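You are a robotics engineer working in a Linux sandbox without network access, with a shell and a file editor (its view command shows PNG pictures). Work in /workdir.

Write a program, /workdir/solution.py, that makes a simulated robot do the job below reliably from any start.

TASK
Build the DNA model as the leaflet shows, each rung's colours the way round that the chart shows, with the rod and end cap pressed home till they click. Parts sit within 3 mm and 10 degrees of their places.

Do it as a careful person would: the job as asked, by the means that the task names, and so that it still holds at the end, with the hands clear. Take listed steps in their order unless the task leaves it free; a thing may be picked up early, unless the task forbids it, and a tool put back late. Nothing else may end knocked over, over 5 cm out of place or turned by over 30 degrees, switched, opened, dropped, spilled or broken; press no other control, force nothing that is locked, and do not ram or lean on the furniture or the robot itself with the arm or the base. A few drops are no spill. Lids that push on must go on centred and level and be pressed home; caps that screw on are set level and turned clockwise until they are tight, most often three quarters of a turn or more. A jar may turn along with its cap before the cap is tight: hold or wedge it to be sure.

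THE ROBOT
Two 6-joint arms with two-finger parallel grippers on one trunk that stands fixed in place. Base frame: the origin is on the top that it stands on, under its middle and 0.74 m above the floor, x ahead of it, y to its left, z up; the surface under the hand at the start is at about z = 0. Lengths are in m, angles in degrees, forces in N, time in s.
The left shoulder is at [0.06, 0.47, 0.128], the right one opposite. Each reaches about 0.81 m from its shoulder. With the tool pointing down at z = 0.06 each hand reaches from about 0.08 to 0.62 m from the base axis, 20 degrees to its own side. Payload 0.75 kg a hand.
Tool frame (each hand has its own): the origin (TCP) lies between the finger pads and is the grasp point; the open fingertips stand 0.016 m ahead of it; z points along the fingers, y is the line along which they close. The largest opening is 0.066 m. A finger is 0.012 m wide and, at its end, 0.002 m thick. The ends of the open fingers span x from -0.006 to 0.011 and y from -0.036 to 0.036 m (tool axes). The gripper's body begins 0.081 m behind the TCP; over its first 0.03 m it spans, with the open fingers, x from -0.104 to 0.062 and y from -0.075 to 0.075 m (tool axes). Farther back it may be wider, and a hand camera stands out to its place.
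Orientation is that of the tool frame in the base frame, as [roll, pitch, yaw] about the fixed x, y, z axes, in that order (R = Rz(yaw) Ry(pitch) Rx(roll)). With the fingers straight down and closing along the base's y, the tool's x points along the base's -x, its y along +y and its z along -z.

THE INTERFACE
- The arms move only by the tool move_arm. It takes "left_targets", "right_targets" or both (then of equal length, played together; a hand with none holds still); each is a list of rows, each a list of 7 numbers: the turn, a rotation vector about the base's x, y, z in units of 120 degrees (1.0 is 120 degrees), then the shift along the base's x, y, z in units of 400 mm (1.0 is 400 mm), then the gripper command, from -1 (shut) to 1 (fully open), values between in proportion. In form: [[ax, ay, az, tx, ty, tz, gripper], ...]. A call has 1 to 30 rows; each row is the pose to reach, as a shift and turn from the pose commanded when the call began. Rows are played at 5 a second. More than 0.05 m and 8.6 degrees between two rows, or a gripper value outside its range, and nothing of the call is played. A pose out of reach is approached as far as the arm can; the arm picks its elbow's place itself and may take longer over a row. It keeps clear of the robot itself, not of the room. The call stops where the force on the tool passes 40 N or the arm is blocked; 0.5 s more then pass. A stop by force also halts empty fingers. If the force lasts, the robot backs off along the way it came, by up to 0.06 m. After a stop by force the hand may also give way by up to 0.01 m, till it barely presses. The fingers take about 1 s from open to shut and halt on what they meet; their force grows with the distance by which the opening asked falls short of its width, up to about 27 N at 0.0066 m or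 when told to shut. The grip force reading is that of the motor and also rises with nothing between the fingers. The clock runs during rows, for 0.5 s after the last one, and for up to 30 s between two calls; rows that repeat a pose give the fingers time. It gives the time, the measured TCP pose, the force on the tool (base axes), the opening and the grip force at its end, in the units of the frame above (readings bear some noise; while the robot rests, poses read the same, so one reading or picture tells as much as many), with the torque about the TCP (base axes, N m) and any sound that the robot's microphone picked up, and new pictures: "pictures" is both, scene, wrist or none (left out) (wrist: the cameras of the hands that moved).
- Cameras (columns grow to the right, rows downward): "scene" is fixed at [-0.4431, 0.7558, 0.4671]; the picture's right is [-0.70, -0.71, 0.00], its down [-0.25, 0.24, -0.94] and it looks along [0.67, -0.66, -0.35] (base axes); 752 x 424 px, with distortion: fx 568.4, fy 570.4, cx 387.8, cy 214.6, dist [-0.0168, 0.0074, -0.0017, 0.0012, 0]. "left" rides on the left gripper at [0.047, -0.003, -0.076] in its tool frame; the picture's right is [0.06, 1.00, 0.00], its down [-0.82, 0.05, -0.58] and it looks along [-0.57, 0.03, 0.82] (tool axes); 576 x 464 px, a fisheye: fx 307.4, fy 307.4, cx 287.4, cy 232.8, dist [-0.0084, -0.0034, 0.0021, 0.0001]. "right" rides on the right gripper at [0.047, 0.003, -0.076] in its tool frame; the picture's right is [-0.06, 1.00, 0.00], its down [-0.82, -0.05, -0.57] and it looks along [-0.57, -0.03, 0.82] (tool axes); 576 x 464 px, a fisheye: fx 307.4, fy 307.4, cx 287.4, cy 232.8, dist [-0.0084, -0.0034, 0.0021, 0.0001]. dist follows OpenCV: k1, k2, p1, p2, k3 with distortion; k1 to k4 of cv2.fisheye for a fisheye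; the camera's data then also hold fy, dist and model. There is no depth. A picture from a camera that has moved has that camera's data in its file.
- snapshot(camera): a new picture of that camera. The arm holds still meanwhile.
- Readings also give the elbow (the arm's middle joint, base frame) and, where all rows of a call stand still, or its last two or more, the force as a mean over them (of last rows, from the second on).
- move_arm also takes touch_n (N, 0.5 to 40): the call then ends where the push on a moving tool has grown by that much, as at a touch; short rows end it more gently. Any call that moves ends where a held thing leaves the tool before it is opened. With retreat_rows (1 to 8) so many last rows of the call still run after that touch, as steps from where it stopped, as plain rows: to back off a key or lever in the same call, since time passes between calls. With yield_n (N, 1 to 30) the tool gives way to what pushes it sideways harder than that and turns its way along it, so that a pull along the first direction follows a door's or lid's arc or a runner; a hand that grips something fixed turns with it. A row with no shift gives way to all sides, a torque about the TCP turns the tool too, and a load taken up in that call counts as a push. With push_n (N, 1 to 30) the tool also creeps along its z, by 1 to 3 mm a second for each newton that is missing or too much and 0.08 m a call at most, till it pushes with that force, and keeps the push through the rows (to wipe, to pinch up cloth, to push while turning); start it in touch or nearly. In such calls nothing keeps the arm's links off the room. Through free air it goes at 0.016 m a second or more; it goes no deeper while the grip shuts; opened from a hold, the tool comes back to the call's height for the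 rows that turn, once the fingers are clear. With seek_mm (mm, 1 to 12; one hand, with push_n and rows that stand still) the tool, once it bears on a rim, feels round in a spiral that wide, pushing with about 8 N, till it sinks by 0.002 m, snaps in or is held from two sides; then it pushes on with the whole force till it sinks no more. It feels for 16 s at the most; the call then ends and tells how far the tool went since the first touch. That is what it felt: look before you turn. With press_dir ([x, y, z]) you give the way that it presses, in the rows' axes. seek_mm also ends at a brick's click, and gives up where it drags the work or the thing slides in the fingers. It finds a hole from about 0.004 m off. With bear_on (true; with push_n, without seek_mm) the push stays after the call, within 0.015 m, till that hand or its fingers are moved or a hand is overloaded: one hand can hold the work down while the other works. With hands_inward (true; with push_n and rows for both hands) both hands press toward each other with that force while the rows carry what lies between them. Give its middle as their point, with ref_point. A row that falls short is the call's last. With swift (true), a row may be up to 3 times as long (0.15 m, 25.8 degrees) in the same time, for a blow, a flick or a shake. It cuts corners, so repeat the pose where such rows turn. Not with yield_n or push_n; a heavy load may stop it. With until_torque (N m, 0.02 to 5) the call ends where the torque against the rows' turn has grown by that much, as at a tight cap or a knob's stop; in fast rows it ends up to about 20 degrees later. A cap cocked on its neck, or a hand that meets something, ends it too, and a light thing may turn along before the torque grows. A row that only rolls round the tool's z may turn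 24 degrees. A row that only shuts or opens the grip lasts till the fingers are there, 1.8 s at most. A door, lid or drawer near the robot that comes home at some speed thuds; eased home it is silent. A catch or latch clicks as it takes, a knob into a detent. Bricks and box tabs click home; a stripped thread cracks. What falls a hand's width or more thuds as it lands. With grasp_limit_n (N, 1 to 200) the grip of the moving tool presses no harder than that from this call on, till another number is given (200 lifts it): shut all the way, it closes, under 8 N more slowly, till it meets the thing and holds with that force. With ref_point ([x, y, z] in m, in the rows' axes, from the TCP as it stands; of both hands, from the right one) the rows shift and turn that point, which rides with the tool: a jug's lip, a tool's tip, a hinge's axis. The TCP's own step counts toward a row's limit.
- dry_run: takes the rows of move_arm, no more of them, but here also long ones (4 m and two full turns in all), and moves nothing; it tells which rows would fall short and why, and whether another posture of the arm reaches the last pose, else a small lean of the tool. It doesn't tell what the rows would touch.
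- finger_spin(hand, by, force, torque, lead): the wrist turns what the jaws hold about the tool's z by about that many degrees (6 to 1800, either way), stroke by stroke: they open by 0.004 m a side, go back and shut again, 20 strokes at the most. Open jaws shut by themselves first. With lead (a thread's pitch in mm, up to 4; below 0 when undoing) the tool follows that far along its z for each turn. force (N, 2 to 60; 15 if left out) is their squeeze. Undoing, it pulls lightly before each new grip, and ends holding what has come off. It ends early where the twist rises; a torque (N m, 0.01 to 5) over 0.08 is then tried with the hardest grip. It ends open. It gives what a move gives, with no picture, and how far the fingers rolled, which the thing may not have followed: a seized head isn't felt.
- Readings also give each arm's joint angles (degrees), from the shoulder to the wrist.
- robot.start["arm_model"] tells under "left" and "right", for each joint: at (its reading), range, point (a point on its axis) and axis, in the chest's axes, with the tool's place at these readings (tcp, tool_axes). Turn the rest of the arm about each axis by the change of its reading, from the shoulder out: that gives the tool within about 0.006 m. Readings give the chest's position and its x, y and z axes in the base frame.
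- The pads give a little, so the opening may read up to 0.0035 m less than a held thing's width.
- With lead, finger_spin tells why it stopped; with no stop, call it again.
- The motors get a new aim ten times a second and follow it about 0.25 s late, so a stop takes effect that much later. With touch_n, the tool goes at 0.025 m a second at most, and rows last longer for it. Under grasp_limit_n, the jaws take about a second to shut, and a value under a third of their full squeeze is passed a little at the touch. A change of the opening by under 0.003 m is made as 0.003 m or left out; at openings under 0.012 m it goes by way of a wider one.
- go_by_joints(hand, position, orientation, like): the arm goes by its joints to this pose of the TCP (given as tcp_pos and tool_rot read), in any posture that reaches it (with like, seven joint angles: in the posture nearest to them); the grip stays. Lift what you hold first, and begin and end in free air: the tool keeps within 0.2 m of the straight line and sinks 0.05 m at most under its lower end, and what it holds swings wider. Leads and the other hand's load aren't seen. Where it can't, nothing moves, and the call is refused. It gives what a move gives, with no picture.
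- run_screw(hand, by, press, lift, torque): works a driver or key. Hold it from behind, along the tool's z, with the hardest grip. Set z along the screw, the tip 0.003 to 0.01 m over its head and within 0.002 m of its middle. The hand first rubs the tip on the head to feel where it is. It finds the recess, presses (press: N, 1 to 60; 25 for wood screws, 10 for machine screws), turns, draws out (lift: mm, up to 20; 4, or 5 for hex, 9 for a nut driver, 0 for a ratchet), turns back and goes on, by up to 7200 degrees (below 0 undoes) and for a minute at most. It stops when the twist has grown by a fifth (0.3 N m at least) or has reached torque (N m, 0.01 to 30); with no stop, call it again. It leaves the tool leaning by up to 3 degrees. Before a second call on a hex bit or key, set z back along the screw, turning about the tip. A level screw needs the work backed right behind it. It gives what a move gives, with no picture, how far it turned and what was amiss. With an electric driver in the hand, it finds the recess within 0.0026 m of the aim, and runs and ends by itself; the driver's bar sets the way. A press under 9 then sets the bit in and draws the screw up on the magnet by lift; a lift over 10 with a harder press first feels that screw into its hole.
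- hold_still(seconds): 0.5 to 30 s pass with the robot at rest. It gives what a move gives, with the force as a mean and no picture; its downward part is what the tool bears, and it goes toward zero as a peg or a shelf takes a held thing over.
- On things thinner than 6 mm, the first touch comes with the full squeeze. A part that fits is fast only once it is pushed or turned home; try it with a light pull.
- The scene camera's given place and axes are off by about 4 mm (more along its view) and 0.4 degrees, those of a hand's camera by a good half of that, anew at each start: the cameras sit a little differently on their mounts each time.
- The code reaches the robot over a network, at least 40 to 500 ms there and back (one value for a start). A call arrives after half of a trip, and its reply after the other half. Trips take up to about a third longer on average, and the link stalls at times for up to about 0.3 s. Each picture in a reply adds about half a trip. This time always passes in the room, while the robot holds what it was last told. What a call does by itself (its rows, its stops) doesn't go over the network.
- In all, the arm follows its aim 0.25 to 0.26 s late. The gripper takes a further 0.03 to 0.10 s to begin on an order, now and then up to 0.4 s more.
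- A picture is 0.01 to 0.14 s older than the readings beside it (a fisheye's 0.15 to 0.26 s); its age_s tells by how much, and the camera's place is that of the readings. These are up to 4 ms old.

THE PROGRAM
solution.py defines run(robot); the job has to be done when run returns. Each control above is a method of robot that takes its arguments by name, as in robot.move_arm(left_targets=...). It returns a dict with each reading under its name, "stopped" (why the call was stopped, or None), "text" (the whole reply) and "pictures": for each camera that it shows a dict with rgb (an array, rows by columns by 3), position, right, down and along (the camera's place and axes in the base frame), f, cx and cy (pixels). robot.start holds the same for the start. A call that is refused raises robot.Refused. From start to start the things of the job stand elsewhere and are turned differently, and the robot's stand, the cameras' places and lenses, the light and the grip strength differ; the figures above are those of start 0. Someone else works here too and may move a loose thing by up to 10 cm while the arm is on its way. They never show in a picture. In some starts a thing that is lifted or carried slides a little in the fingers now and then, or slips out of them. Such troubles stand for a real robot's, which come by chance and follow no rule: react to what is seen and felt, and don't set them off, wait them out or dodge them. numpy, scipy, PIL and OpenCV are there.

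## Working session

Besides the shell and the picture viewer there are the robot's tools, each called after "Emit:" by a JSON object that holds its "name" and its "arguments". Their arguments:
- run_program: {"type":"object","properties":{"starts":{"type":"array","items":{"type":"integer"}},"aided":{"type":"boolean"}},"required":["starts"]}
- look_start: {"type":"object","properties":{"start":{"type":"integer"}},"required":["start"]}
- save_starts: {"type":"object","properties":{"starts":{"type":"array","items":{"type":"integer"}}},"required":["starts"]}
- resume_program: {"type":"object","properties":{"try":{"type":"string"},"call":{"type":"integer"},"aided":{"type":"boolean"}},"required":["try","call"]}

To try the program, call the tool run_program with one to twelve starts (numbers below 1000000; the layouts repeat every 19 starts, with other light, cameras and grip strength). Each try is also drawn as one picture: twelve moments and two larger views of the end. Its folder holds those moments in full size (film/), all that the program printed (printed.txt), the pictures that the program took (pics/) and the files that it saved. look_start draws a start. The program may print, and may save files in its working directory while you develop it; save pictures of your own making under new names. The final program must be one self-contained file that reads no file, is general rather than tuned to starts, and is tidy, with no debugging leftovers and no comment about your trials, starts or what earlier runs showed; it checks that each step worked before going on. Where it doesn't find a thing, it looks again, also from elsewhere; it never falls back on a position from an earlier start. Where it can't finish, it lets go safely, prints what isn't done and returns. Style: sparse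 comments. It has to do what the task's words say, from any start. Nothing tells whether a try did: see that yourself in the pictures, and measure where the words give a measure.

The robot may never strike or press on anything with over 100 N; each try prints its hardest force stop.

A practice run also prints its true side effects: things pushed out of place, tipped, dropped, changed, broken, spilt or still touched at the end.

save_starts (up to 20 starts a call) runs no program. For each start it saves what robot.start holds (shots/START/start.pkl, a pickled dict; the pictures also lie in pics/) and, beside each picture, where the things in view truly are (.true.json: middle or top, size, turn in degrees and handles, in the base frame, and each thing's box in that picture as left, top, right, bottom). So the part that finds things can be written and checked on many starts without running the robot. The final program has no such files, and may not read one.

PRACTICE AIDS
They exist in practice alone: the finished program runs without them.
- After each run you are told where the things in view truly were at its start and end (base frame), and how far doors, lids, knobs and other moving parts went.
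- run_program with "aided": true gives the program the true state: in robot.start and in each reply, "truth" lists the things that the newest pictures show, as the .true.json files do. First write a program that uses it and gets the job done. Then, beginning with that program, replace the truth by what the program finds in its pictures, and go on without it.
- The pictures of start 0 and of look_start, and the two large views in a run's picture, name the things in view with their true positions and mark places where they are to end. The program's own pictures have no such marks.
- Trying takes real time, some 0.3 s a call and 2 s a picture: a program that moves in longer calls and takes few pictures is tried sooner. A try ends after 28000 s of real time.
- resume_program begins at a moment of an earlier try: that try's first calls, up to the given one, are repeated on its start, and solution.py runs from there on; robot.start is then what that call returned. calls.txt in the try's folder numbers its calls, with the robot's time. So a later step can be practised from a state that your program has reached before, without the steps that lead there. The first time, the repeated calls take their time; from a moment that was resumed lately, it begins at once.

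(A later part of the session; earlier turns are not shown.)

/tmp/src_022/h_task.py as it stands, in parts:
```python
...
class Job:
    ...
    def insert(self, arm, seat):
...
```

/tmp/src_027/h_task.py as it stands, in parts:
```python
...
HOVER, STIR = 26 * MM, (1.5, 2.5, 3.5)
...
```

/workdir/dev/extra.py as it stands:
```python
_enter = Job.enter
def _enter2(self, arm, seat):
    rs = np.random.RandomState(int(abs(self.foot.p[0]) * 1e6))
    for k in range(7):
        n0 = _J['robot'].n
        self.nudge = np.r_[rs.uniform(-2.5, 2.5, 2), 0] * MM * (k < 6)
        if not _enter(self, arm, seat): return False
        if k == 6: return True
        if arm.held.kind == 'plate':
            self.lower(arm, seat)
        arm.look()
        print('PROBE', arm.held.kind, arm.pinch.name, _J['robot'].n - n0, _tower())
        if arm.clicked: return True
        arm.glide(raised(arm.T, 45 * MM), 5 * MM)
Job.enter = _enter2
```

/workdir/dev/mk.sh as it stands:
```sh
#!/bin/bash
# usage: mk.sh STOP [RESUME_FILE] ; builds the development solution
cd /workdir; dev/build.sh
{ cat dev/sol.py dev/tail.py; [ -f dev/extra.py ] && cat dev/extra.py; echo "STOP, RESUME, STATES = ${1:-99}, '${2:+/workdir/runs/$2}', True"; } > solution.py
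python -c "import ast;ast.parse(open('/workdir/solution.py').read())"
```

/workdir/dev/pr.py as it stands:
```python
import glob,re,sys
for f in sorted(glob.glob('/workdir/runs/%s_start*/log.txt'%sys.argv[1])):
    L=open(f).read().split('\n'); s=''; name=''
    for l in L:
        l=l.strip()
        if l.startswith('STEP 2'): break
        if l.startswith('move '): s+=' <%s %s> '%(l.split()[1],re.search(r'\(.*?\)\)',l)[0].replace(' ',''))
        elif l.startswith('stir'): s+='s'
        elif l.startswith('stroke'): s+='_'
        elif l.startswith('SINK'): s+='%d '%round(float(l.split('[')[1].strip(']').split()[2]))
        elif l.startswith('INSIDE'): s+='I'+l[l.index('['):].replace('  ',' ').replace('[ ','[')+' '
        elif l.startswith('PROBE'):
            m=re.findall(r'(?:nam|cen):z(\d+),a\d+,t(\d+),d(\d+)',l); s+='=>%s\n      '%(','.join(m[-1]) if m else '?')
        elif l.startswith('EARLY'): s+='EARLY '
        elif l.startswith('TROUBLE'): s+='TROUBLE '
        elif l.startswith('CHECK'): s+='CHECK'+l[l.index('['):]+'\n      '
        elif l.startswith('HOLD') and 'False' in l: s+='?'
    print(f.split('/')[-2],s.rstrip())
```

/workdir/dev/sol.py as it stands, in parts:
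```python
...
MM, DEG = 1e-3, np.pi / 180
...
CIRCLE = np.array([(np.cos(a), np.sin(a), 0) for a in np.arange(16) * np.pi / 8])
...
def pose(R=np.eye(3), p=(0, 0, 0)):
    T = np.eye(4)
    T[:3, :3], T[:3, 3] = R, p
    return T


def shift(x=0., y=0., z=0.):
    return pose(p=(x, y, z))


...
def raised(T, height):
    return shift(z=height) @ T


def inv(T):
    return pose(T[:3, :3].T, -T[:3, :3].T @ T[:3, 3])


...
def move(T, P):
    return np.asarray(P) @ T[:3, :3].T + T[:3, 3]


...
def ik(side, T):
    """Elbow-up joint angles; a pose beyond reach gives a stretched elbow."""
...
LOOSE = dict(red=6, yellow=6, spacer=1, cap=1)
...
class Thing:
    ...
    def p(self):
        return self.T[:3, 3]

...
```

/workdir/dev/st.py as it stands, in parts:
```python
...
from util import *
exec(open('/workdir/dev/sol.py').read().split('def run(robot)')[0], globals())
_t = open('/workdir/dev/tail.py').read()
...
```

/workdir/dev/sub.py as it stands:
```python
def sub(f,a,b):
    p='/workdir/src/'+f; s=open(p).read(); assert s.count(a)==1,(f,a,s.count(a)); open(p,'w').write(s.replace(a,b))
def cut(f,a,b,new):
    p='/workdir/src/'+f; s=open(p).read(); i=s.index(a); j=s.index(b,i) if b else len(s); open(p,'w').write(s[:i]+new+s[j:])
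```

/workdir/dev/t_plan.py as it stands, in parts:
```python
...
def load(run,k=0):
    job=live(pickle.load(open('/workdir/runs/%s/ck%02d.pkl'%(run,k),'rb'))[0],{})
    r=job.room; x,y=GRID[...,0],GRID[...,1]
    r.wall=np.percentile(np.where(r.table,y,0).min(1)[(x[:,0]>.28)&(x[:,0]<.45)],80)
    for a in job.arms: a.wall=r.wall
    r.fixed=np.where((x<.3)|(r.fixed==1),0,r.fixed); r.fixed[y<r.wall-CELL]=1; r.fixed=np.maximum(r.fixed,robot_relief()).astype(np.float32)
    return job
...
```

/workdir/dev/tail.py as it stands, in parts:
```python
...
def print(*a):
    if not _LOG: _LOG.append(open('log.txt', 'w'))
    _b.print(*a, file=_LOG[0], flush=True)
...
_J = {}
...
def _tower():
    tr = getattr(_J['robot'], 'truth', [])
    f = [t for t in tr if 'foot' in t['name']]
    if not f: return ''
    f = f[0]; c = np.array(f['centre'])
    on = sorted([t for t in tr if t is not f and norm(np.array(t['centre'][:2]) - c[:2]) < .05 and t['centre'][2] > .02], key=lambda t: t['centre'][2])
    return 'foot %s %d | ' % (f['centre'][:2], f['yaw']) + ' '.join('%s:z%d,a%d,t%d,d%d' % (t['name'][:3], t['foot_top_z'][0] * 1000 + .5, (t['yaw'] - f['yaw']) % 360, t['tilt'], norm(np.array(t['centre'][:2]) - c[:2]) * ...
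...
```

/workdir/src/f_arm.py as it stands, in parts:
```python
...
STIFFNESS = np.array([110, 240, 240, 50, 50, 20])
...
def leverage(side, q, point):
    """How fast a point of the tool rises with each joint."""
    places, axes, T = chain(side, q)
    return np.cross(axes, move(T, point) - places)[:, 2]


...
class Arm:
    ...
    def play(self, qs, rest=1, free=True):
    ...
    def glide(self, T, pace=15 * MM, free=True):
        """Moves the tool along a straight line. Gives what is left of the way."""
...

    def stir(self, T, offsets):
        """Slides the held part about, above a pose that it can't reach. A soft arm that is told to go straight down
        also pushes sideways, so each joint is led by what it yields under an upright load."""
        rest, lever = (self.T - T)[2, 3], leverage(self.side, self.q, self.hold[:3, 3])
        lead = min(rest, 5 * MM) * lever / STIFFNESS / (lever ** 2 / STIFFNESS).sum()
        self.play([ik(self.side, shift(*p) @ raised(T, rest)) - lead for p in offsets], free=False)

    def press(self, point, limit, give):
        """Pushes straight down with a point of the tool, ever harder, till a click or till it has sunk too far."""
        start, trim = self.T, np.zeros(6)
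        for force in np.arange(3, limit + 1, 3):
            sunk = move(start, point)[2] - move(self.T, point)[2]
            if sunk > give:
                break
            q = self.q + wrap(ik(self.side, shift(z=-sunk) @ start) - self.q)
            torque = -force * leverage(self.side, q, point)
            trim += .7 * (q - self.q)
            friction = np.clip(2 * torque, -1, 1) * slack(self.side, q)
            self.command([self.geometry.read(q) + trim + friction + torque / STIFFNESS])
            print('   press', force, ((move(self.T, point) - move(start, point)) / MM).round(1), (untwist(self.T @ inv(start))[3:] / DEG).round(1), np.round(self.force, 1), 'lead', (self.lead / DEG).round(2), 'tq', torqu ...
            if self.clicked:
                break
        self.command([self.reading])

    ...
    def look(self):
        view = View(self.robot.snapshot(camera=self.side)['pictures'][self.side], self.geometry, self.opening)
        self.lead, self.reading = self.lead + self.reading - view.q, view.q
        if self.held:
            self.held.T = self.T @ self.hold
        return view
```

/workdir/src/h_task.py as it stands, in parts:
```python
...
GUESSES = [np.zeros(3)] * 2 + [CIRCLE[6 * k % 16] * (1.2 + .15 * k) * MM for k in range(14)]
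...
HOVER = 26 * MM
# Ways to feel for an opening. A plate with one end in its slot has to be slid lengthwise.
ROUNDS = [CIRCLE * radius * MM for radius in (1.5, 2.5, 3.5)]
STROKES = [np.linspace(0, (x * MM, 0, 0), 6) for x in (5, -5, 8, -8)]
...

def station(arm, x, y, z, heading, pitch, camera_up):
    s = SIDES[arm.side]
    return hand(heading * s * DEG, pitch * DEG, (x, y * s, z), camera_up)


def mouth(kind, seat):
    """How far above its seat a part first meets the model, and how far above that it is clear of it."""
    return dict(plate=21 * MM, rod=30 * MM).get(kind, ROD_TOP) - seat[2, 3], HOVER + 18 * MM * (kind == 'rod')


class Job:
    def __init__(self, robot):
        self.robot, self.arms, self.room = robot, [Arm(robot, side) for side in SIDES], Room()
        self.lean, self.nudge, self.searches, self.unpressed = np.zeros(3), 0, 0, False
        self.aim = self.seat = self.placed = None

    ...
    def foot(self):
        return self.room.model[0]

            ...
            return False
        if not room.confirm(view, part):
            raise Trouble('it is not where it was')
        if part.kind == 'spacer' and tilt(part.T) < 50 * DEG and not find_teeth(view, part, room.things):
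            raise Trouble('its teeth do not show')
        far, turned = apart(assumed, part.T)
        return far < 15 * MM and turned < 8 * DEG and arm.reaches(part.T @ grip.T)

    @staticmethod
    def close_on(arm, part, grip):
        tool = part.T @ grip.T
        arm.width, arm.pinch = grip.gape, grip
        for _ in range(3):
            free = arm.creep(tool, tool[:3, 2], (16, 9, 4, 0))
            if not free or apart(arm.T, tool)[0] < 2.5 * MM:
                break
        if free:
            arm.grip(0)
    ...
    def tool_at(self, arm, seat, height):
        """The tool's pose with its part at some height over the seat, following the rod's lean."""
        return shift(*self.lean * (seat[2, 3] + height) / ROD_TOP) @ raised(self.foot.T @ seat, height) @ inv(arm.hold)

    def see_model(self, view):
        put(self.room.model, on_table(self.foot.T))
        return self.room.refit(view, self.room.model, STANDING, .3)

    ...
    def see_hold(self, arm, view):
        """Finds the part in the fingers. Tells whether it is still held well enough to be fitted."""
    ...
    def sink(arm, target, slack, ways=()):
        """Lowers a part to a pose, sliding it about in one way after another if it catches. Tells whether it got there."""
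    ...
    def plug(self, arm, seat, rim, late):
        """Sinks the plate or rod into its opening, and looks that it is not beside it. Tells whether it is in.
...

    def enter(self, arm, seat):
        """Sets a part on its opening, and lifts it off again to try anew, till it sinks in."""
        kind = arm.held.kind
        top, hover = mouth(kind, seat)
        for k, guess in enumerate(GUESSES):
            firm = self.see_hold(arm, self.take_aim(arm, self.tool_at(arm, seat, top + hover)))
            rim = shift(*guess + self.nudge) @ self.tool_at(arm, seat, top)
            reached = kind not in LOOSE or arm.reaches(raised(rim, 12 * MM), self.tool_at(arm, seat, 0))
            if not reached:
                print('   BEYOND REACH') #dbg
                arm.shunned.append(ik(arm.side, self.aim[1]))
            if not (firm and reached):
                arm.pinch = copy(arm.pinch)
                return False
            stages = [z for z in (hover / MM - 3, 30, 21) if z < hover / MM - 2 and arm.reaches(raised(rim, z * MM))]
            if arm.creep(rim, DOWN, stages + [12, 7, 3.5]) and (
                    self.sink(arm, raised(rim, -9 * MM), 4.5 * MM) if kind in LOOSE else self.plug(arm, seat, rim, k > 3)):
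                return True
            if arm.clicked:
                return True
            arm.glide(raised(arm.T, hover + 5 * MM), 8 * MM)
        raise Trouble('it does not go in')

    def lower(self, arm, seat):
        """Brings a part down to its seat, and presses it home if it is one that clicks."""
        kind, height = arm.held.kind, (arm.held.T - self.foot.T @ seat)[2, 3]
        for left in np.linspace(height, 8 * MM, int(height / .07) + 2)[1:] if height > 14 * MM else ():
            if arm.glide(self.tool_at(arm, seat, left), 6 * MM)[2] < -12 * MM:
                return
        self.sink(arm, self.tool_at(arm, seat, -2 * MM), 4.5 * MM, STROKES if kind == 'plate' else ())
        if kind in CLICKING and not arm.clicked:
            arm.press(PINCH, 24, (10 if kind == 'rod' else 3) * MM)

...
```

```bash
cd /workdir/dev; cat > /tmp/ed.py <<'EOF'
import sys; sys.path.insert(0,'/workdir/dev')
from sub import *
f='h_task.py'
cut(f,"# Ways to feel for an opening.","\n\ndef station","STIR = (1.5 * MM, 2.5 * MM, 3.5 * MM)\n")
cut(f,"    @staticmethod\n    def sink(","    def enter(",'''    def plug(self, arm, seat, rim):
        """Sinks the plate or rod into its opening, stirring it where it catches, and looks that it has not slid down
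        outside. A plate that has pivoted in the fingers only gets some way below where it caught."""
        plate = arm.held.kind == 'plate'
        for depth in (6 * MM, 11 * MM):
            target = raised(rim, -depth)
            lag = arm.sink(target)
            self.caught = max(self.caught, lag - depth)
            for radius in STIR:
                if lag > depth / 2:
                    lag = arm.stir(target, radius)
            sunk = lag < depth / 2
            if not sunk:
                break
        print('   SINK', arm.held.kind, (np.array([0, self.caught, lag - depth]) / MM).round(1)) #dbg
        if arm.clicked or not (sunk or plate and lag - depth < self.caught - 4.5 * MM):
            return arm.clicked
        view = arm.look()
        self.see_model(view)
        self.see_hold(arm, view)
        due = self.foot.T @ seat
        x, y, z = move(inv(due), arm.held.p)
        print('   INSIDE', arm.held.kind, (np.array([x, y, z]) / MM).round(1)) #dbg
        self.nudge = self.nudge - due[:3, :2] @ (x, y) / 5
        return np.hypot(0 if plate else x / 2, y) < (2 if sunk else 1) * MM

''')
sub(f,"""        top, hover = mouth(kind, seat)
        for k, guess in enumerate(GUESSES):""","""        (top, hover), self.caught = mouth(kind, seat), 0
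        for guess in GUESSES:""")
sub(f,"self.sink(arm, raised(rim, -9 * MM), 4.5 * MM) if kind in LOOSE else self.plug(arm, seat, rim, k > 3)):","arm.sink(raised(rim, -9 * MM)) < 4.5 * MM if kind in LOOSE else self.plug(arm, seat, rim)):")
sub(f,"        self.sink(arm, self.tool_at(arm, seat, -2 * MM), 4.5 * MM, STROKES if kind == 'plate' else ())\n","        arm.sink(self.tool_at(arm, seat, -2 * MM))\n")
sub(f,"self.lean, self.nudge, self.searches, self.unpressed = np.zeros(3), 0, 0, False","self.lean, self.nudge, self.caught, self.searches, self.unpressed = np.zeros(3), 0, 0, 0, False")
f='f_arm.py'
cut(f,"    def stir(","    def press(",'''    def sink(self, T):
        """Lowers the held part gently to a pose. Gives how far above it the tool stays."""
        return -self.glide(T, 2.5 * MM, free=False)[2]

    def stir(self, T, radius):
        """Slides the held part round a circle, above a pose that it can't reach. A soft arm that is told to go straight
        down also pushes sideways, so each joint is led by what it yields under an upright load."""
        rest, lever = (self.T - T)[2, 3], leverage(self.side, self.q, self.hold[:3, 3])
        lead = min(rest, 5 * MM) * lever / STIFFNESS / (lever ** 2 / STIFFNESS).sum()
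        print('   stir', ((self.T - T)[:3, 3] / MM).round(1)) #dbg
        self.play([ik(self.side, shift(*p * radius) @ raised(T, rest)) - lead for p in CIRCLE], free=False)
        return (self.T - T)[2, 3]

''')
EOF
python3 /tmp/ed.py
cat > probe_ins.py <<'EOF'
_enter = Job.enter
def _enter2(self, arm, seat):
    rs = np.random.RandomState(int(abs(self.foot.p[0]) * 1e6) + 1)
    for k in range(5):
        n0 = _J['robot'].n
        self.nudge = np.r_[rs.uniform(-2.5, 2.5, 2), 0] * MM
        if not _enter(self, arm, seat): return False
        if k == 4 or _J.get('done'):
            _J['done'] = True
            return True
        if arm.held.kind == 'plate':
            self.lower(arm, seat)
        arm.look()
        print('PROBE', arm.held.kind, arm.pinch.name, _J['robot'].n - n0, _tower())
        if arm.clicked: return True
        arm.glide(raised(arm.T, 45 * MM), 5 * MM)
Job.enter = _enter2
EOF
cp probe_ins.py extra.py
sed -i "s/elif l.startswith('SINK'): s+=.*/elif l.startswith('SINK'): s+='(%s) '%','.join(l.split('[')[1].strip(']').split()[1:])/" pr.py
./mk.sh 1; grep -n "CIRCLE =" ../src/*.py
```

```text
../src/a_geom.py:13:CIRCLE = np.array([(np.cos(a), np.sin(a), 0) for a in np.arange(16) * np.pi / 8])
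```

Emit:
{"name": "run_program", "arguments": {"starts": [111,121,124,125,130,313,315,140], "aided": true}}

```text
start 111: the program ran to its end; ended at 384 s after 200 calls; force stops 0; side effects: none; picture: runs/065_start111/film.png
truly, at the start (base frame, m): model foot middle [0.195, 0.036, 0.017], turned -88.0 degrees; black spacer middle [0.167, 0.207, 0.01], turned -168.0 degrees; red and green rung middle [0.256, -0.496, 0.012], turned 149.0 degrees; red and green rung middle [0.398, 0.356, 0.012], turned 29.0 degrees; yellow and blue rung middle [0.265, 0.494, 0.012], turned -180.0 degrees; yellow and blue rung middle [0.374, 0.154, 0.012], turned 152.0 degrees; yellow and blue rung middle [0.392, -0.253, 0.012], turned 25.0 degrees; red and green rung middle [0.045, 0.262, 0.012], turned 0.0 degrees; yellow and blue rung middle [0.41, 0.016, 0.012], turned -73.0 degrees; red and green rung middle [0.407, 0.461, 0.012], turned -20.0 degrees; red and green rung middle [0.404, 0.248, 0.012], turned 0.0 degrees; yellow and blue rung middle [0.221, -0.114, 0.012], turned -158.0 degrees; yellow and blue rung middle [0.359, -0.121, 0.012], turned -46.0 degrees; red and green rung middle [0.245, -0.258, 0.012], turned -145.0 degrees; name plate middle [0.301, -0.358, 0.043], turned 0.0 degrees; centre rod middle [0.374, -0.358, 0.13], turned -90.0 degrees
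truly, at the end (base frame, m): model foot middle [0.194, 0.035, 0.017], turned -87.0 degrees; black spacer middle [0.167, 0.207, 0.01], turned -168.0 degrees; red and green rung middle [0.256, -0.496, 0.012], turned 149.0 degrees; red and green rung middle [0.398, 0.356, 0.012], turned 29.0 degrees; yellow and blue rung middle [0.265, 0.494, 0.012], turned -180.0 degrees; yellow and blue rung middle [0.374, 0.154, 0.012], turned 152.0 degrees; yellow and blue rung middle [0.392, -0.253, 0.012], turned 25.0 degrees; red and green rung middle [0.045, 0.262, 0.012], turned 0.0 degrees; yellow and blue rung middle [0.41, 0.016, 0.012], turned -73.0 degrees; red and green rung middle [0.407, 0.461, 0.012], turned -20.0 degrees; red and green rung middle [0.404, 0.248, 0.012], turned 0.0 degrees; yellow and blue rung middle [0.221, -0.114, 0.012], turned -158.0 degrees; yellow and blue rung middle [0.359, -0.121, 0.012], turned -46.0 degrees; red and green rung middle [0.245, -0.258, 0.012], turned -145.0 degrees; name plate middle [0.148, 0.033, 0.028], turned -86.0 degrees; centre rod middle [0.373, -0.358, 0.13], turned -90.0 degrees
1 steps;

start 121: the program ran to its end; ended at 323 s after 191 calls; force stops 0; side effects: none; picture: runs/065_start121/film.png
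truly, at the start (base frame, m): model foot middle [0.249, -0.059, 0.017], turned -87.0 degrees; black spacer middle [0.169, 0.081, 0.01], turned 42.0 degrees; red and green rung middle [0.213, -0.412, 0.012], turned 80.0 degrees; red and green rung middle [0.421, 0.259, 0.012], turned -4.0 degrees; yellow and blue rung middle [0.153, 0.17, 0.012], turned 6.0 degrees; yellow and blue rung middle [0.457, 0.088, 0.012], turned 135.0 degrees; yellow and blue rung middle [0.348, -0.357, 0.012], turned 0.0 degrees; red and green rung middle [0.312, 0.079, 0.012], turned 7.0 degrees; yellow and blue rung middle [0.423, -0.196, 0.012], turned -177.0 degrees; red and green rung middle [0.305, 0.466, 0.012], turned 9.0 degrees; red and green rung middle [0.185, 0.287, 0.012], turned -175.0 degrees; yellow and blue rung middle [0.288, -0.232, 0.012], turned -122.0 degrees; yellow and blue rung middle [0.429, -0.059, 0.012], turned 48.0 degrees; red and green rung middle [0.441, -0.288, 0.012], turned -1.0 degrees; name plate middle [0.369, -0.441, 0.043], turned 0.0 degrees; centre rod middle [0.442, -0.44, 0.13], turned -90.0 degrees
truly, at the end (base frame, m): model foot middle [0.249, -0.06, 0.017], turned -87.0 degrees; black spacer middle [0.169, 0.081, 0.01], turned 42.0 degrees; red and green rung middle [0.213, -0.412, 0.012], turned 80.0 degrees; red and green rung middle [0.421, 0.259, 0.012], turned -4.0 degrees; yellow and blue rung middle [0.153, 0.17, 0.012], turned 6.0 degrees; yellow and blue rung middle [0.457, 0.088, 0.012], turned 135.0 degrees; yellow and blue rung middle [0.348, -0.357, 0.012], turned 0.0 degrees; red and green rung middle [0.312, 0.079, 0.012], turned 7.0 degrees; yellow and blue rung middle [0.423, -0.196, 0.012], turned -177.0 degrees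; red and green rung middle [0.305, 0.466, 0.012], turned 9.0 degrees; red and green rung middle [0.185, 0.287, 0.012], turned -175.0 degrees; yellow and blue rung middle [0.288, -0.232, 0.012], turned -122.0 degrees; yellow and blue rung middle [0.429, -0.059, 0.012], turned 48.0 degrees; red and green rung middle [0.441, -0.288, 0.012], turned -1.0 degrees; name plate middle [0.204, -0.062, 0.028], turned 93.0 degrees; centre rod middle [0.442, -0.441, 0.13], turned -89.0 degrees
1 steps;

start 124: the program ran to its end; ended at 392 s after 217 calls; force stops 0; side effects: none; picture: runs/065_start124/film.png
truly, at the start (base frame, m): model foot middle [0.185, -0.089, 0.017], turned -15.0 degrees; black spacer middle [0.256, 0.046, 0.01], turned 90.0 degrees; red and green rung middle [0.214, -0.238, 0.012], turned 163.0 degrees; red and green rung middle [0.399, 0.39, 0.012], turned -63.0 degrees; yellow and blue rung middle [0.14, 0.28, 0.012], turned 176.0 degrees; yellow and blue rung middle [0.391, 0.115, 0.012], turned -168.0 degrees; yellow and blue rung middle [0.432, -0.321, 0.012], turned 0.0 degrees; red and green rung middle [0.136, 0.116, 0.012], turned 0.0 degrees; yellow and blue rung middle [0.39, -0.143, 0.012], turned 3.0 degrees; red and green rung middle [0.37, 0.287, 0.012], turned -2.0 degrees; red and green rung middle [0.344, 0.217, 0.012], turned -3.0 degrees; yellow and blue rung middle [0.357, -0.008, 0.012], turned 110.0 degrees; yellow and blue rung middle [0.351, -0.225, 0.012], turned -2.0 degrees; red and green rung middle [0.283, -0.323, 0.012], turned 6.0 degrees; name plate middle [0.35, -0.414, 0.043], turned -13.0 degrees; centre rod middle [0.421, -0.43, 0.13], turned -103.0 degrees
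truly, at the end (base frame, m): model foot middle [0.185, -0.089, 0.017], turned -15.0 degrees; black spacer middle [0.256, 0.046, 0.01], turned 90.0 degrees; red and green rung middle [0.214, -0.238, 0.012], turned 163.0 degrees; red and green rung middle [0.399, 0.39, 0.012], turned -63.0 degrees; yellow and blue rung middle [0.14, 0.28, 0.012], turned 176.0 degrees; yellow and blue rung middle [0.391, 0.115, 0.012], turned -168.0 degrees; yellow and blue rung middle [0.432, -0.321, 0.012], turned 0.0 degrees; red and green rung middle [0.136, 0.116, 0.012], turned 0.0 degrees; yellow and blue rung middle [0.39, -0.143, 0.012], turned 3.0 degrees; red and green rung middle [0.37, 0.287, 0.012], turned -2.0 degrees; red and green rung middle [0.344, 0.217, 0.012], turned -3.0 degrees; yellow and blue rung middle [0.357, -0.008, 0.012], turned 110.0 degrees; yellow and blue rung middle [0.351, -0.225, 0.012], turned -2.0 degrees; red and green rung middle [0.283, -0.323, 0.012], turned 6.0 degrees; name plate middle [0.172, -0.134, 0.028], turned -15.0 degrees; centre rod middle [0.421, -0.43, 0.13], turned -103.0 degrees
1 steps;

start 125: the program ran to its end; ended at 244 s after 133 calls; force stops 0; side effects: none; picture: runs/065_start125/film.png
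truly, at the start (base frame, m): model foot middle [0.44, -0.051, 0.017], turned -84.0 degrees; black spacer middle [0.255, 0.352, 0.01], turned -116.0 degrees; red and green rung middle [0.244, -0.268, 0.012], turned -163.0 degrees; red and green rung middle [0.143, 0.295, 0.012], turned 118.0 degrees; yellow and blue rung middle [0.222, -0.04, 0.012], turned 27.0 degrees; yellow and blue rung middle [0.448, 0.11, 0.012], turned -8.0 degrees; yellow and blue rung middle [0.431, -0.32, 0.012], turned 4.0 degrees; red and green rung middle [0.227, 0.086, 0.012], turned -105.0 degrees; yellow and blue rung middle [0.416, -0.182, 0.012], turned 179.0 degrees; red and green rung middle [0.434, 0.432, 0.012], turned -65.0 degrees; red and green rung middle [0.302, 0.237, 0.012], turned -22.0 degrees; yellow and blue rung middle [0.278, -0.174, 0.012], turned 13.0 degrees; yellow and blue rung middle [0.429, -0.247, 0.012], turned -1.0 degrees; red and green rung middle [0.274, -0.422, 0.012], turned -77.0 degrees; name plate middle [0.386, -0.43, 0.043], turned 15.0 degrees; centre rod middle [0.456, -0.411, 0.13], turned -75.0 degrees
truly, at the end (base frame, m): model foot middle [0.44, -0.051, 0.017], turned -84.0 degrees; black spacer middle [0.255, 0.352, 0.01], turned -116.0 degrees; red and green rung middle [0.244, -0.268, 0.012], turned -163.0 degrees; red and green rung middle [0.143, 0.295, 0.012], turned 118.0 degrees; yellow and blue rung middle [0.222, -0.04, 0.012], turned 27.0 degrees; yellow and blue rung middle [0.448, 0.11, 0.012], turned -8.0 degrees; yellow and blue rung middle [0.431, -0.32, 0.012], turned 4.0 degrees; red and green rung middle [0.227, 0.086, 0.012], turned -105.0 degrees; yellow and blue rung middle [0.416, -0.182, 0.012], turned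 179.0 degrees; red and green rung middle [0.434, 0.432, 0.012], turned -65.0 degrees; red and green rung middle [0.302, 0.237, 0.012], turned -22.0 degrees; yellow and blue rung middle [0.278, -0.174, 0.012], turned 13.0 degrees; yellow and blue rung middle [0.429, -0.247, 0.012], turned -1.0 degrees; red and green rung middle [0.274, -0.422, 0.012], turned -77.0 degrees; name plate middle [0.393, -0.056, 0.028], turned 96.0 degrees; centre rod middle [0.456, -0.412, 0.13], turned -75.0 degrees
1 steps;

start 130: the program ran to its end; ended at 244 s after 146 calls; force stops 0; side effects: none; picture: runs/065_start130/film.png
truly, at the start (base frame, m): model foot middle [0.195, 0.036, 0.017], turned -88.0 degrees; black spacer middle [0.167, 0.207, 0.01], turned -168.0 degrees; red and green rung middle [0.257, -0.496, 0.012], turned 149.0 degrees; red and green rung middle [0.398, 0.356, 0.012], turned 29.0 degrees; yellow and blue rung middle [0.265, 0.494, 0.012], turned -180.0 degrees; yellow and blue rung middle [0.374, 0.154, 0.012], turned 152.0 degrees; yellow and blue rung middle [0.392, -0.253, 0.012], turned 26.0 degrees; red and green rung middle [0.045, 0.262, 0.012], turned 0.0 degrees; yellow and blue rung middle [0.41, 0.016, 0.012], turned -73.0 degrees; red and green rung middle [0.407, 0.461, 0.012], turned -20.0 degrees; red and green rung middle [0.404, 0.248, 0.012], turned 0.0 degrees; yellow and blue rung middle [0.221, -0.114, 0.012], turned -158.0 degrees; yellow and blue rung middle [0.359, -0.121, 0.012], turned -46.0 degrees; red and green rung middle [0.245, -0.258, 0.012], turned -145.0 degrees; name plate middle [0.301, -0.358, 0.043], turned 0.0 degrees; centre rod middle [0.374, -0.358, 0.13], turned -90.0 degrees
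truly, at the end (base frame, m): model foot middle [0.195, 0.036, 0.017], turned -88.0 degrees; black spacer middle [0.167, 0.207, 0.01], turned -168.0 degrees; red and green rung middle [0.257, -0.496, 0.012], turned 149.0 degrees; red and green rung middle [0.398, 0.356, 0.012], turned 29.0 degrees; yellow and blue rung middle [0.265, 0.494, 0.012], turned -180.0 degrees; yellow and blue rung middle [0.374, 0.154, 0.012], turned 152.0 degrees; yellow and blue rung middle [0.392, -0.253, 0.012], turned 26.0 degrees; red and green rung middle [0.045, 0.262, 0.012], turned 0.0 degrees; yellow and blue rung middle [0.41, 0.016, 0.012], turned -73.0 degrees; red and green rung middle [0.407, 0.461, 0.012], turned -20.0 degrees; red and green rung middle [0.404, 0.248, 0.012], turned 0.0 degrees; yellow and blue rung middle [0.221, -0.114, 0.012], turned -158.0 degrees; yellow and blue rung middle [0.359, -0.121, 0.012], turned -46.0 degrees; red and green rung middle [0.245, -0.258, 0.012], turned -145.0 degrees; name plate middle [0.147, 0.035, 0.028], turned -88.0 degrees; centre rod middle [0.374, -0.358, 0.13], turned -90.0 degrees
1 steps;

start 313: the program ran to its end; ended at 369 s after 188 calls; force stops 0; side effects: none; picture: runs/065_start313/film.png
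truly, at the start (base frame, m): model foot middle [0.281, -0.059, 0.017], turned -178.0 degrees; black spacer middle [0.13, 0.304, 0.01], turned 64.0 degrees; red and green rung middle [0.313, -0.246, 0.012], turned 0.0 degrees; red and green rung middle [0.349, 0.297, 0.012], turned 72.0 degrees; yellow and blue rung middle [0.195, 0.19, 0.012], turned 6.0 degrees; yellow and blue rung middle [0.426, 0.106, 0.012], turned 20.0 degrees; yellow and blue rung middle [0.452, -0.423, 0.012], turned -13.0 degrees; red and green rung middle [0.198, 0.09, 0.012], turned 17.0 degrees; yellow and blue rung middle [0.447, -0.204, 0.012], turned -180.0 degrees; red and green rung middle [0.32, 0.436, 0.012], turned -148.0 degrees; red and green rung middle [0.393, 0.191, 0.012], turned 0.0 degrees; yellow and blue rung middle [0.274, -0.177, 0.012], turned 177.0 degrees; yellow and blue rung middle [0.446, -0.126, 0.012], turned 7.0 degrees; red and green rung middle [0.169, -0.29, 0.012], turned -22.0 degrees; name plate middle [0.258, -0.413, 0.043], turned 2.0 degrees; centre rod middle [0.331, -0.411, 0.13], turned -88.0 degrees
truly, at the end (base frame, m): model foot middle [0.281, -0.059, 0.017], turned -178.0 degrees; black spacer middle [0.13, 0.304, 0.01], turned 64.0 degrees; red and green rung middle [0.313, -0.246, 0.012], turned 0.0 degrees; red and green rung middle [0.349, 0.297, 0.012], turned 72.0 degrees; yellow and blue rung middle [0.195, 0.19, 0.012], turned 6.0 degrees; yellow and blue rung middle [0.426, 0.106, 0.012], turned 20.0 degrees; yellow and blue rung middle [0.452, -0.423, 0.012], turned -13.0 degrees; red and green rung middle [0.198, 0.09, 0.012], turned 17.0 degrees; yellow and blue rung middle [0.447, -0.204, 0.012], turned -180.0 degrees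; red and green rung middle [0.32, 0.436, 0.012], turned -148.0 degrees; red and green rung middle [0.393, 0.191, 0.012], turned 0.0 degrees; yellow and blue rung middle [0.274, -0.177, 0.012], turned 177.0 degrees; yellow and blue rung middle [0.446, -0.126, 0.012], turned 7.0 degrees; red and green rung middle [0.169, -0.29, 0.012], turned -22.0 degrees; name plate middle [0.28, -0.012, 0.028], turned 2.0 degrees; centre rod middle [0.331, -0.411, 0.13], turned -88.0 degrees
1 steps;

start 315: the program ran to its end; ended at 242 s after 144 calls; force stops 0; side effects: none; picture: runs/065_start315/film.png
truly, at the start (base frame, m): model foot middle [0.44, -0.051, 0.017], turned -84.0 degrees; black spacer middle [0.255, 0.352, 0.01], turned -116.0 degrees; red and green rung middle [0.244, -0.268, 0.012], turned -163.0 degrees; red and green rung middle [0.143, 0.295, 0.012], turned 118.0 degrees; yellow and blue rung middle [0.222, -0.04, 0.012], turned 27.0 degrees; yellow and blue rung middle [0.448, 0.11, 0.012], turned -8.0 degrees; yellow and blue rung middle [0.431, -0.32, 0.012], turned 5.0 degrees; red and green rung middle [0.227, 0.086, 0.012], turned -105.0 degrees; yellow and blue rung middle [0.416, -0.182, 0.012], turned 179.0 degrees; red and green rung middle [0.434, 0.432, 0.012], turned -65.0 degrees; red and green rung middle [0.302, 0.237, 0.012], turned -22.0 degrees; yellow and blue rung middle [0.278, -0.174, 0.012], turned 14.0 degrees; yellow and blue rung middle [0.429, -0.247, 0.012], turned -1.0 degrees; red and green rung middle [0.274, -0.422, 0.012], turned -77.0 degrees; name plate middle [0.386, -0.43, 0.043], turned 15.0 degrees; centre rod middle [0.456, -0.411, 0.13], turned -75.0 degrees
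truly, at the end (base frame, m): model foot middle [0.44, -0.051, 0.017], turned -84.0 degrees; black spacer middle [0.255, 0.352, 0.01], turned -116.0 degrees; red and green rung middle [0.244, -0.268, 0.012], turned -163.0 degrees; red and green rung middle [0.143, 0.295, 0.012], turned 118.0 degrees; yellow and blue rung middle [0.222, -0.04, 0.012], turned 27.0 degrees; yellow and blue rung middle [0.448, 0.11, 0.012], turned -8.0 degrees; yellow and blue rung middle [0.431, -0.32, 0.012], turned 5.0 degrees; red and green rung middle [0.227, 0.086, 0.012], turned -105.0 degrees; yellow and blue rung middle [0.416, -0.182, 0.012], turned 179.0 degrees; red and green rung middle [0.434, 0.432, 0.012], turned -65.0 degrees; red and green rung middle [0.302, 0.237, 0.012], turned -22.0 degrees; yellow and blue rung middle [0.278, -0.174, 0.012], turned 14.0 degrees; yellow and blue rung middle [0.429, -0.247, 0.012], turned -1.0 degrees; red and green rung middle [0.274, -0.422, 0.012], turned -77.0 degrees; name plate middle [0.395, -0.056, 0.028], turned 96.0 degrees; centre rod middle [0.456, -0.412, 0.13], turned -75.0 degrees
1 steps;

start 140: the program ran to its end; ended at 364 s after 194 calls; force stops 0; side effects: none; picture: runs/065_start140/film.png
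truly, at the start (base frame, m): model foot middle [0.249, -0.059, 0.017], turned -87.0 degrees; black spacer middle [0.169, 0.081, 0.01], turned 42.0 degrees; red and green rung middle [0.213, -0.412, 0.012], turned 80.0 degrees; red and green rung middle [0.421, 0.259, 0.012], turned -4.0 degrees; yellow and blue rung middle [0.153, 0.17, 0.012], turned 6.0 degrees; yellow and blue rung middle [0.457, 0.088, 0.012], turned 135.0 degrees; yellow and blue rung middle [0.348, -0.357, 0.012], turned 0.0 degrees; red and green rung middle [0.312, 0.079, 0.012], turned 7.0 degrees; yellow and blue rung middle [0.423, -0.196, 0.012], turned -177.0 degrees; red and green rung middle [0.305, 0.466, 0.012], turned 9.0 degrees; red and green rung middle [0.185, 0.287, 0.012], turned -175.0 degrees; yellow and blue rung middle [0.288, -0.232, 0.012], turned -122.0 degrees; yellow and blue rung middle [0.429, -0.059, 0.012], turned 48.0 degrees; red and green rung middle [0.441, -0.288, 0.012], turned -1.0 degrees; name plate middle [0.369, -0.441, 0.043], turned 0.0 degrees; centre rod middle [0.442, -0.44, 0.13], turned -90.0 degrees
truly, at the end (base frame, m): model foot middle [0.248, -0.061, 0.017], turned -86.0 degrees; black spacer middle [0.169, 0.081, 0.01], turned 42.0 degrees; red and green rung middle [0.213, -0.412, 0.012], turned 80.0 degrees; red and green rung middle [0.421, 0.259, 0.012], turned -4.0 degrees; yellow and blue rung middle [0.153, 0.17, 0.012], turned 6.0 degrees; yellow and blue rung middle [0.457, 0.088, 0.012], turned 135.0 degrees; yellow and blue rung middle [0.348, -0.357, 0.012], turned 0.0 degrees; red and green rung middle [0.312, 0.079, 0.012], turned 7.0 degrees; yellow and blue rung middle [0.423, -0.196, 0.012], turned -177.0 degrees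; red and green rung middle [0.305, 0.466, 0.012], turned 9.0 degrees; red and green rung middle [0.185, 0.287, 0.012], turned -175.0 degrees; yellow and blue rung middle [0.288, -0.232, 0.012], turned -122.0 degrees; yellow and blue rung middle [0.429, -0.059, 0.012], turned 48.0 degrees; red and green rung middle [0.441, -0.288, 0.012], turned -1.0 degrees; name plate middle [0.202, -0.065, 0.028], turned 93.0 degrees; centre rod middle [0.44, -0.442, 0.13], turned -89.0 degrees
1 steps;
```

```bash
cd /workdir; python3 dev/pr.py 065
```

```text
065_start111  <plate (0,90,(-12,0,24))> (0.,-9.7) I[0.5 0.3 -0.7] =>11,1,46
      (0.,-10.1) I[0.8 -0.2 -1. ] =>11,0,46
      ss(0.,-8.4) I[-0.4 -0.1 0.9] =>11,0,46
      (0.,-6.2) I[2. -0.9 2.8] =>11,9,46
      (0.,-7.2) I[1.5 -0.1 2.3] CHECK[ 1.5 -0.1  4.4  1.6 -8.3 -0.1] False
       <plate (0,90,(-12,0,24))> sss(0.,-2.3) s(0.,-6.5) I[3.2 0.2 2.6] CHECK[ 3.6  0.1  4.7  1.5 -8.6  0.1] False
       <plate (0,90,(-12,0,24))> sss(0.,-7.) I[1.8 -0.5 2.5] CHECK[-0.6 -1.  -0.8 -0.5 -0.9 -0.3] False
065_start121  <plate (0,112,(22,0,24))> (0.,-10.5) ?I[-1.6 -0.4 -1.6] =>12,0,46
      (0.,-10.7) ?I[-0.1 0.7 -2. ] =>11,1,45
      sss(0.,-11.3) ?I[-0.3 -6.8 -2.3] ss(0.,-10.3) I[0.6 -6.6 -0.9] (0.,-10.9) ?I[-1.4 -0.5 -2.2] =>12,0,46
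      ss(0.,-11.1) ?I[1. -6.7 -2.2] sss(0.,-1.5) (0.,-10.6) ?I[-1.8 -0.3 -2.2] =>12,1,45
      sss(0.,-1.1) (0.,-10.4) ?I[1.  0.4 -1.3] CHECK[-0.4 -1.2 -0.7 -0.4 -0.5  0.1] False
065_start124  <plate (0,90,(-22,0,24))> (0.,-10.6) I[0.3 -0.6 -1. ] =>11,0,47
      s(0.,-10.1) I[2.  0.3 -0.1] =>11,1,45
      s(0.,-10.5) I[1.8 0.2 -0.4] =>11,1,45
      ss(0.4,-9.3) I[0.9 0.5 0.2] =>11,3,46
      sss(0.7,0.5) sss(0.7,0.2) sss(0.7,0.4) sss(0.7,0.5) sss(0.8,-9.4) I[1.7 -7.  0.1] sss(1.1,0.7) sss(1.1,0.5) (1.1,-9.2) I[0.5 -0.3 0.1] CHECK[-0.5 -2.1 -0.5  0.1  0.3  0.2] False
065_start125  <plate (0,112,(22,0,24))> ss(0.,-10.) ?I[1.  0.4 -1.1] =>11,1,46
      s(0.,-10.3) ?I[1.3 -0.2 -1. ] =>11,2,45
      (0.,-9.8) I[1.5 0.6 -0.7] =>11,2,45
      s(0.,-9.5) I[2.8 -0.8 -0.4] =>11,4,45
      s(0.,-10.2) ?I[0.9 0.8 -0.9] CHECK[ 0.2 -0.4 -0.7  6.9 -0.1 -0.1] False
065_start130  <plate (0,90,(-12,0,24))> sss(0.,-11.) I[-0.6 -0.5 -1.1] =>11,0,47
      sss(0.,-2.1) s(0.,-6.6) I[4.8 -0.5 3.5] =>11,9,46
      ss(1.,-8.8) I[1.4 0.3 3. ] =>11,6,46
      (0.,-8.8) I[-0.1 0.3 0.9] =>11,6,46
      (0.,-7.1) I[1.9 0.4 2.3] CHECK[-0.8 -0.6 -0.7  5.4 -0.2 -0.3] False
065_start140  <plate (0,112,(22,0,24))> sss(0.,-10.6) I[0.6 -6.8 -2.1] (0.,-9.9) ?I[-1.6 -0.3 -1.3] =>12,1,46
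      sss(0.,-0.9) sss(0.,-0.9) s(0.,-10.6) ?I[1.1 0.1 -2.1] =>11,0,46
      sss(0.,-10.8) I[-1.2 -6.9 -2.5] (0.,-10.2) ?I[-1.5 -0.5 -1.5] =>11,1,46
      s(0.,-10.7) I[0.1 -6.9 -2.4] ss(0.,-10.6) ?I[0.  0. -2.1] =>11,0,46
      (0.,-10.6) ?I[-2.2 -0.4 -2.5] CHECK[-0.1 -1.  -0.8 -0.2 -0.1 -0.6] False
065_start313  <plate (0,90,(0,0,24))> sss(0.3,0.3) sss(4.8,-2.5) I[1.3 -0.5 7.3] =>11,1,47
      sssss(4.3,-5.1) I[0.2 -0.2 4.3] =>11,1,47
      sss(4.6,1.4) sss(4.6,-4.9) I[0.1 -0.2 4.4] =>11,1,47
      (0.,-6.2) I[0.5 0.3 3.6] =>11,1,47
      sss(3.8,3.6) sss(3.8,3.7) sss(3.8,-2.8) I[0.7 -0.5 6.8] CHECK[ 0.3  0.4 -0.6  1.6 -0.2  0.2] False
065_start315  <plate (0,112,(22,0,24))> s(0.,-10.3) ?I[-0.8 0.7 -0.8] =>11,1,46
      (0.,-10.3) ?I[-1.2 -0.3 -0.5] =>11,1,46
      s(0.,-9.9) ?I[-1.1 0.7 -0.5] =>11,2,45
      sss(0.,-10.4) I[0.2 -6.8 -0.3] (0.,-9.8) ?I[-0.5 -0.5 -0.2] =>11,2,46
      s(0.,-10.1) I[-1.1 0.8 -0.3] CHECK[ 0.4 -0.8 -0.7 -0.5 -0.3 -0.1] False
```

```bash
cd /workdir; rm dev/extra.py; rm -rf bak/src_064; cp -r src bak/src_065; dev/mk.sh 99; cat dev/chk.py | head -40; cat dev/final.sh
```

```text
"""Summarises runs: end state against the goal, troubles, contacts."""
import glob,re,sys
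WANT=[0,216,72,288,324,180,216,72,108,144,0,36]; KIND='red red yel yel yel red yel red red yel yel red'.split()
for f in sorted(glob.glob('/workdir/runs/%s_start*/log.txt'%sys.argv[1]),key=lambda f:int(f.split('start')[1].split('/')[0])):
    L=open(f).read().split('\n'); run=f.split('/')[-2]
    tr=[l for l in L if l.startswith(('TRUE','END'))]
    feet={l.split('|')[0].split('foot')[1].strip() for l in tr if 'foot' in l}
    items={}
    for l in tr[-6:]:
        for m in re.finditer(r'(\w+):z(\d+),a(\d+),t(\d+),d(\d+)',l):
            k=m[1]; z=int(m[2]); items[k if k not in('red','yel') else round((z-46)/16)]=(k,z,int(m[3]),int(m[4]),int(m[5]))
    bad=[]; worst=0
    for i in range(12):
        t=items.get(i)
        if not t: bad.append('no%d'%i); continue
        e=abs((t[2]-WANT[i]+180)%360-180); worst=max(worst,e)
        if t[0]!=KIND[i] or e>6 or abs(t[1]-46-16*i)>1 or t[3]>3: bad.append(t)
    print(run,'L%d'%(int(run.split('start')[1])%19),'worst',worst,bad,[items.get(k) for k in('nam','bla','cen','end','ora') if k in items],'feet',len(feet) if len(feet)<2 else sorted(feet),
          'stirs',sum('stir' in l for l in L),'regrips',sum('CHECK' in l for l in L)-16,'moves',sum('  move ' in l for l in L),[l.strip()[:70] for l in L if 'TROUBLE' in l or 'leant' in l or 'LOST' in l])
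#!/bin/bash
cd /workdir; cat src/[a-z]_*.py | grep -v '#dbg$' > solution.py
python -c "import ast;ast.parse(open('/workdir/solution.py').read())"
```

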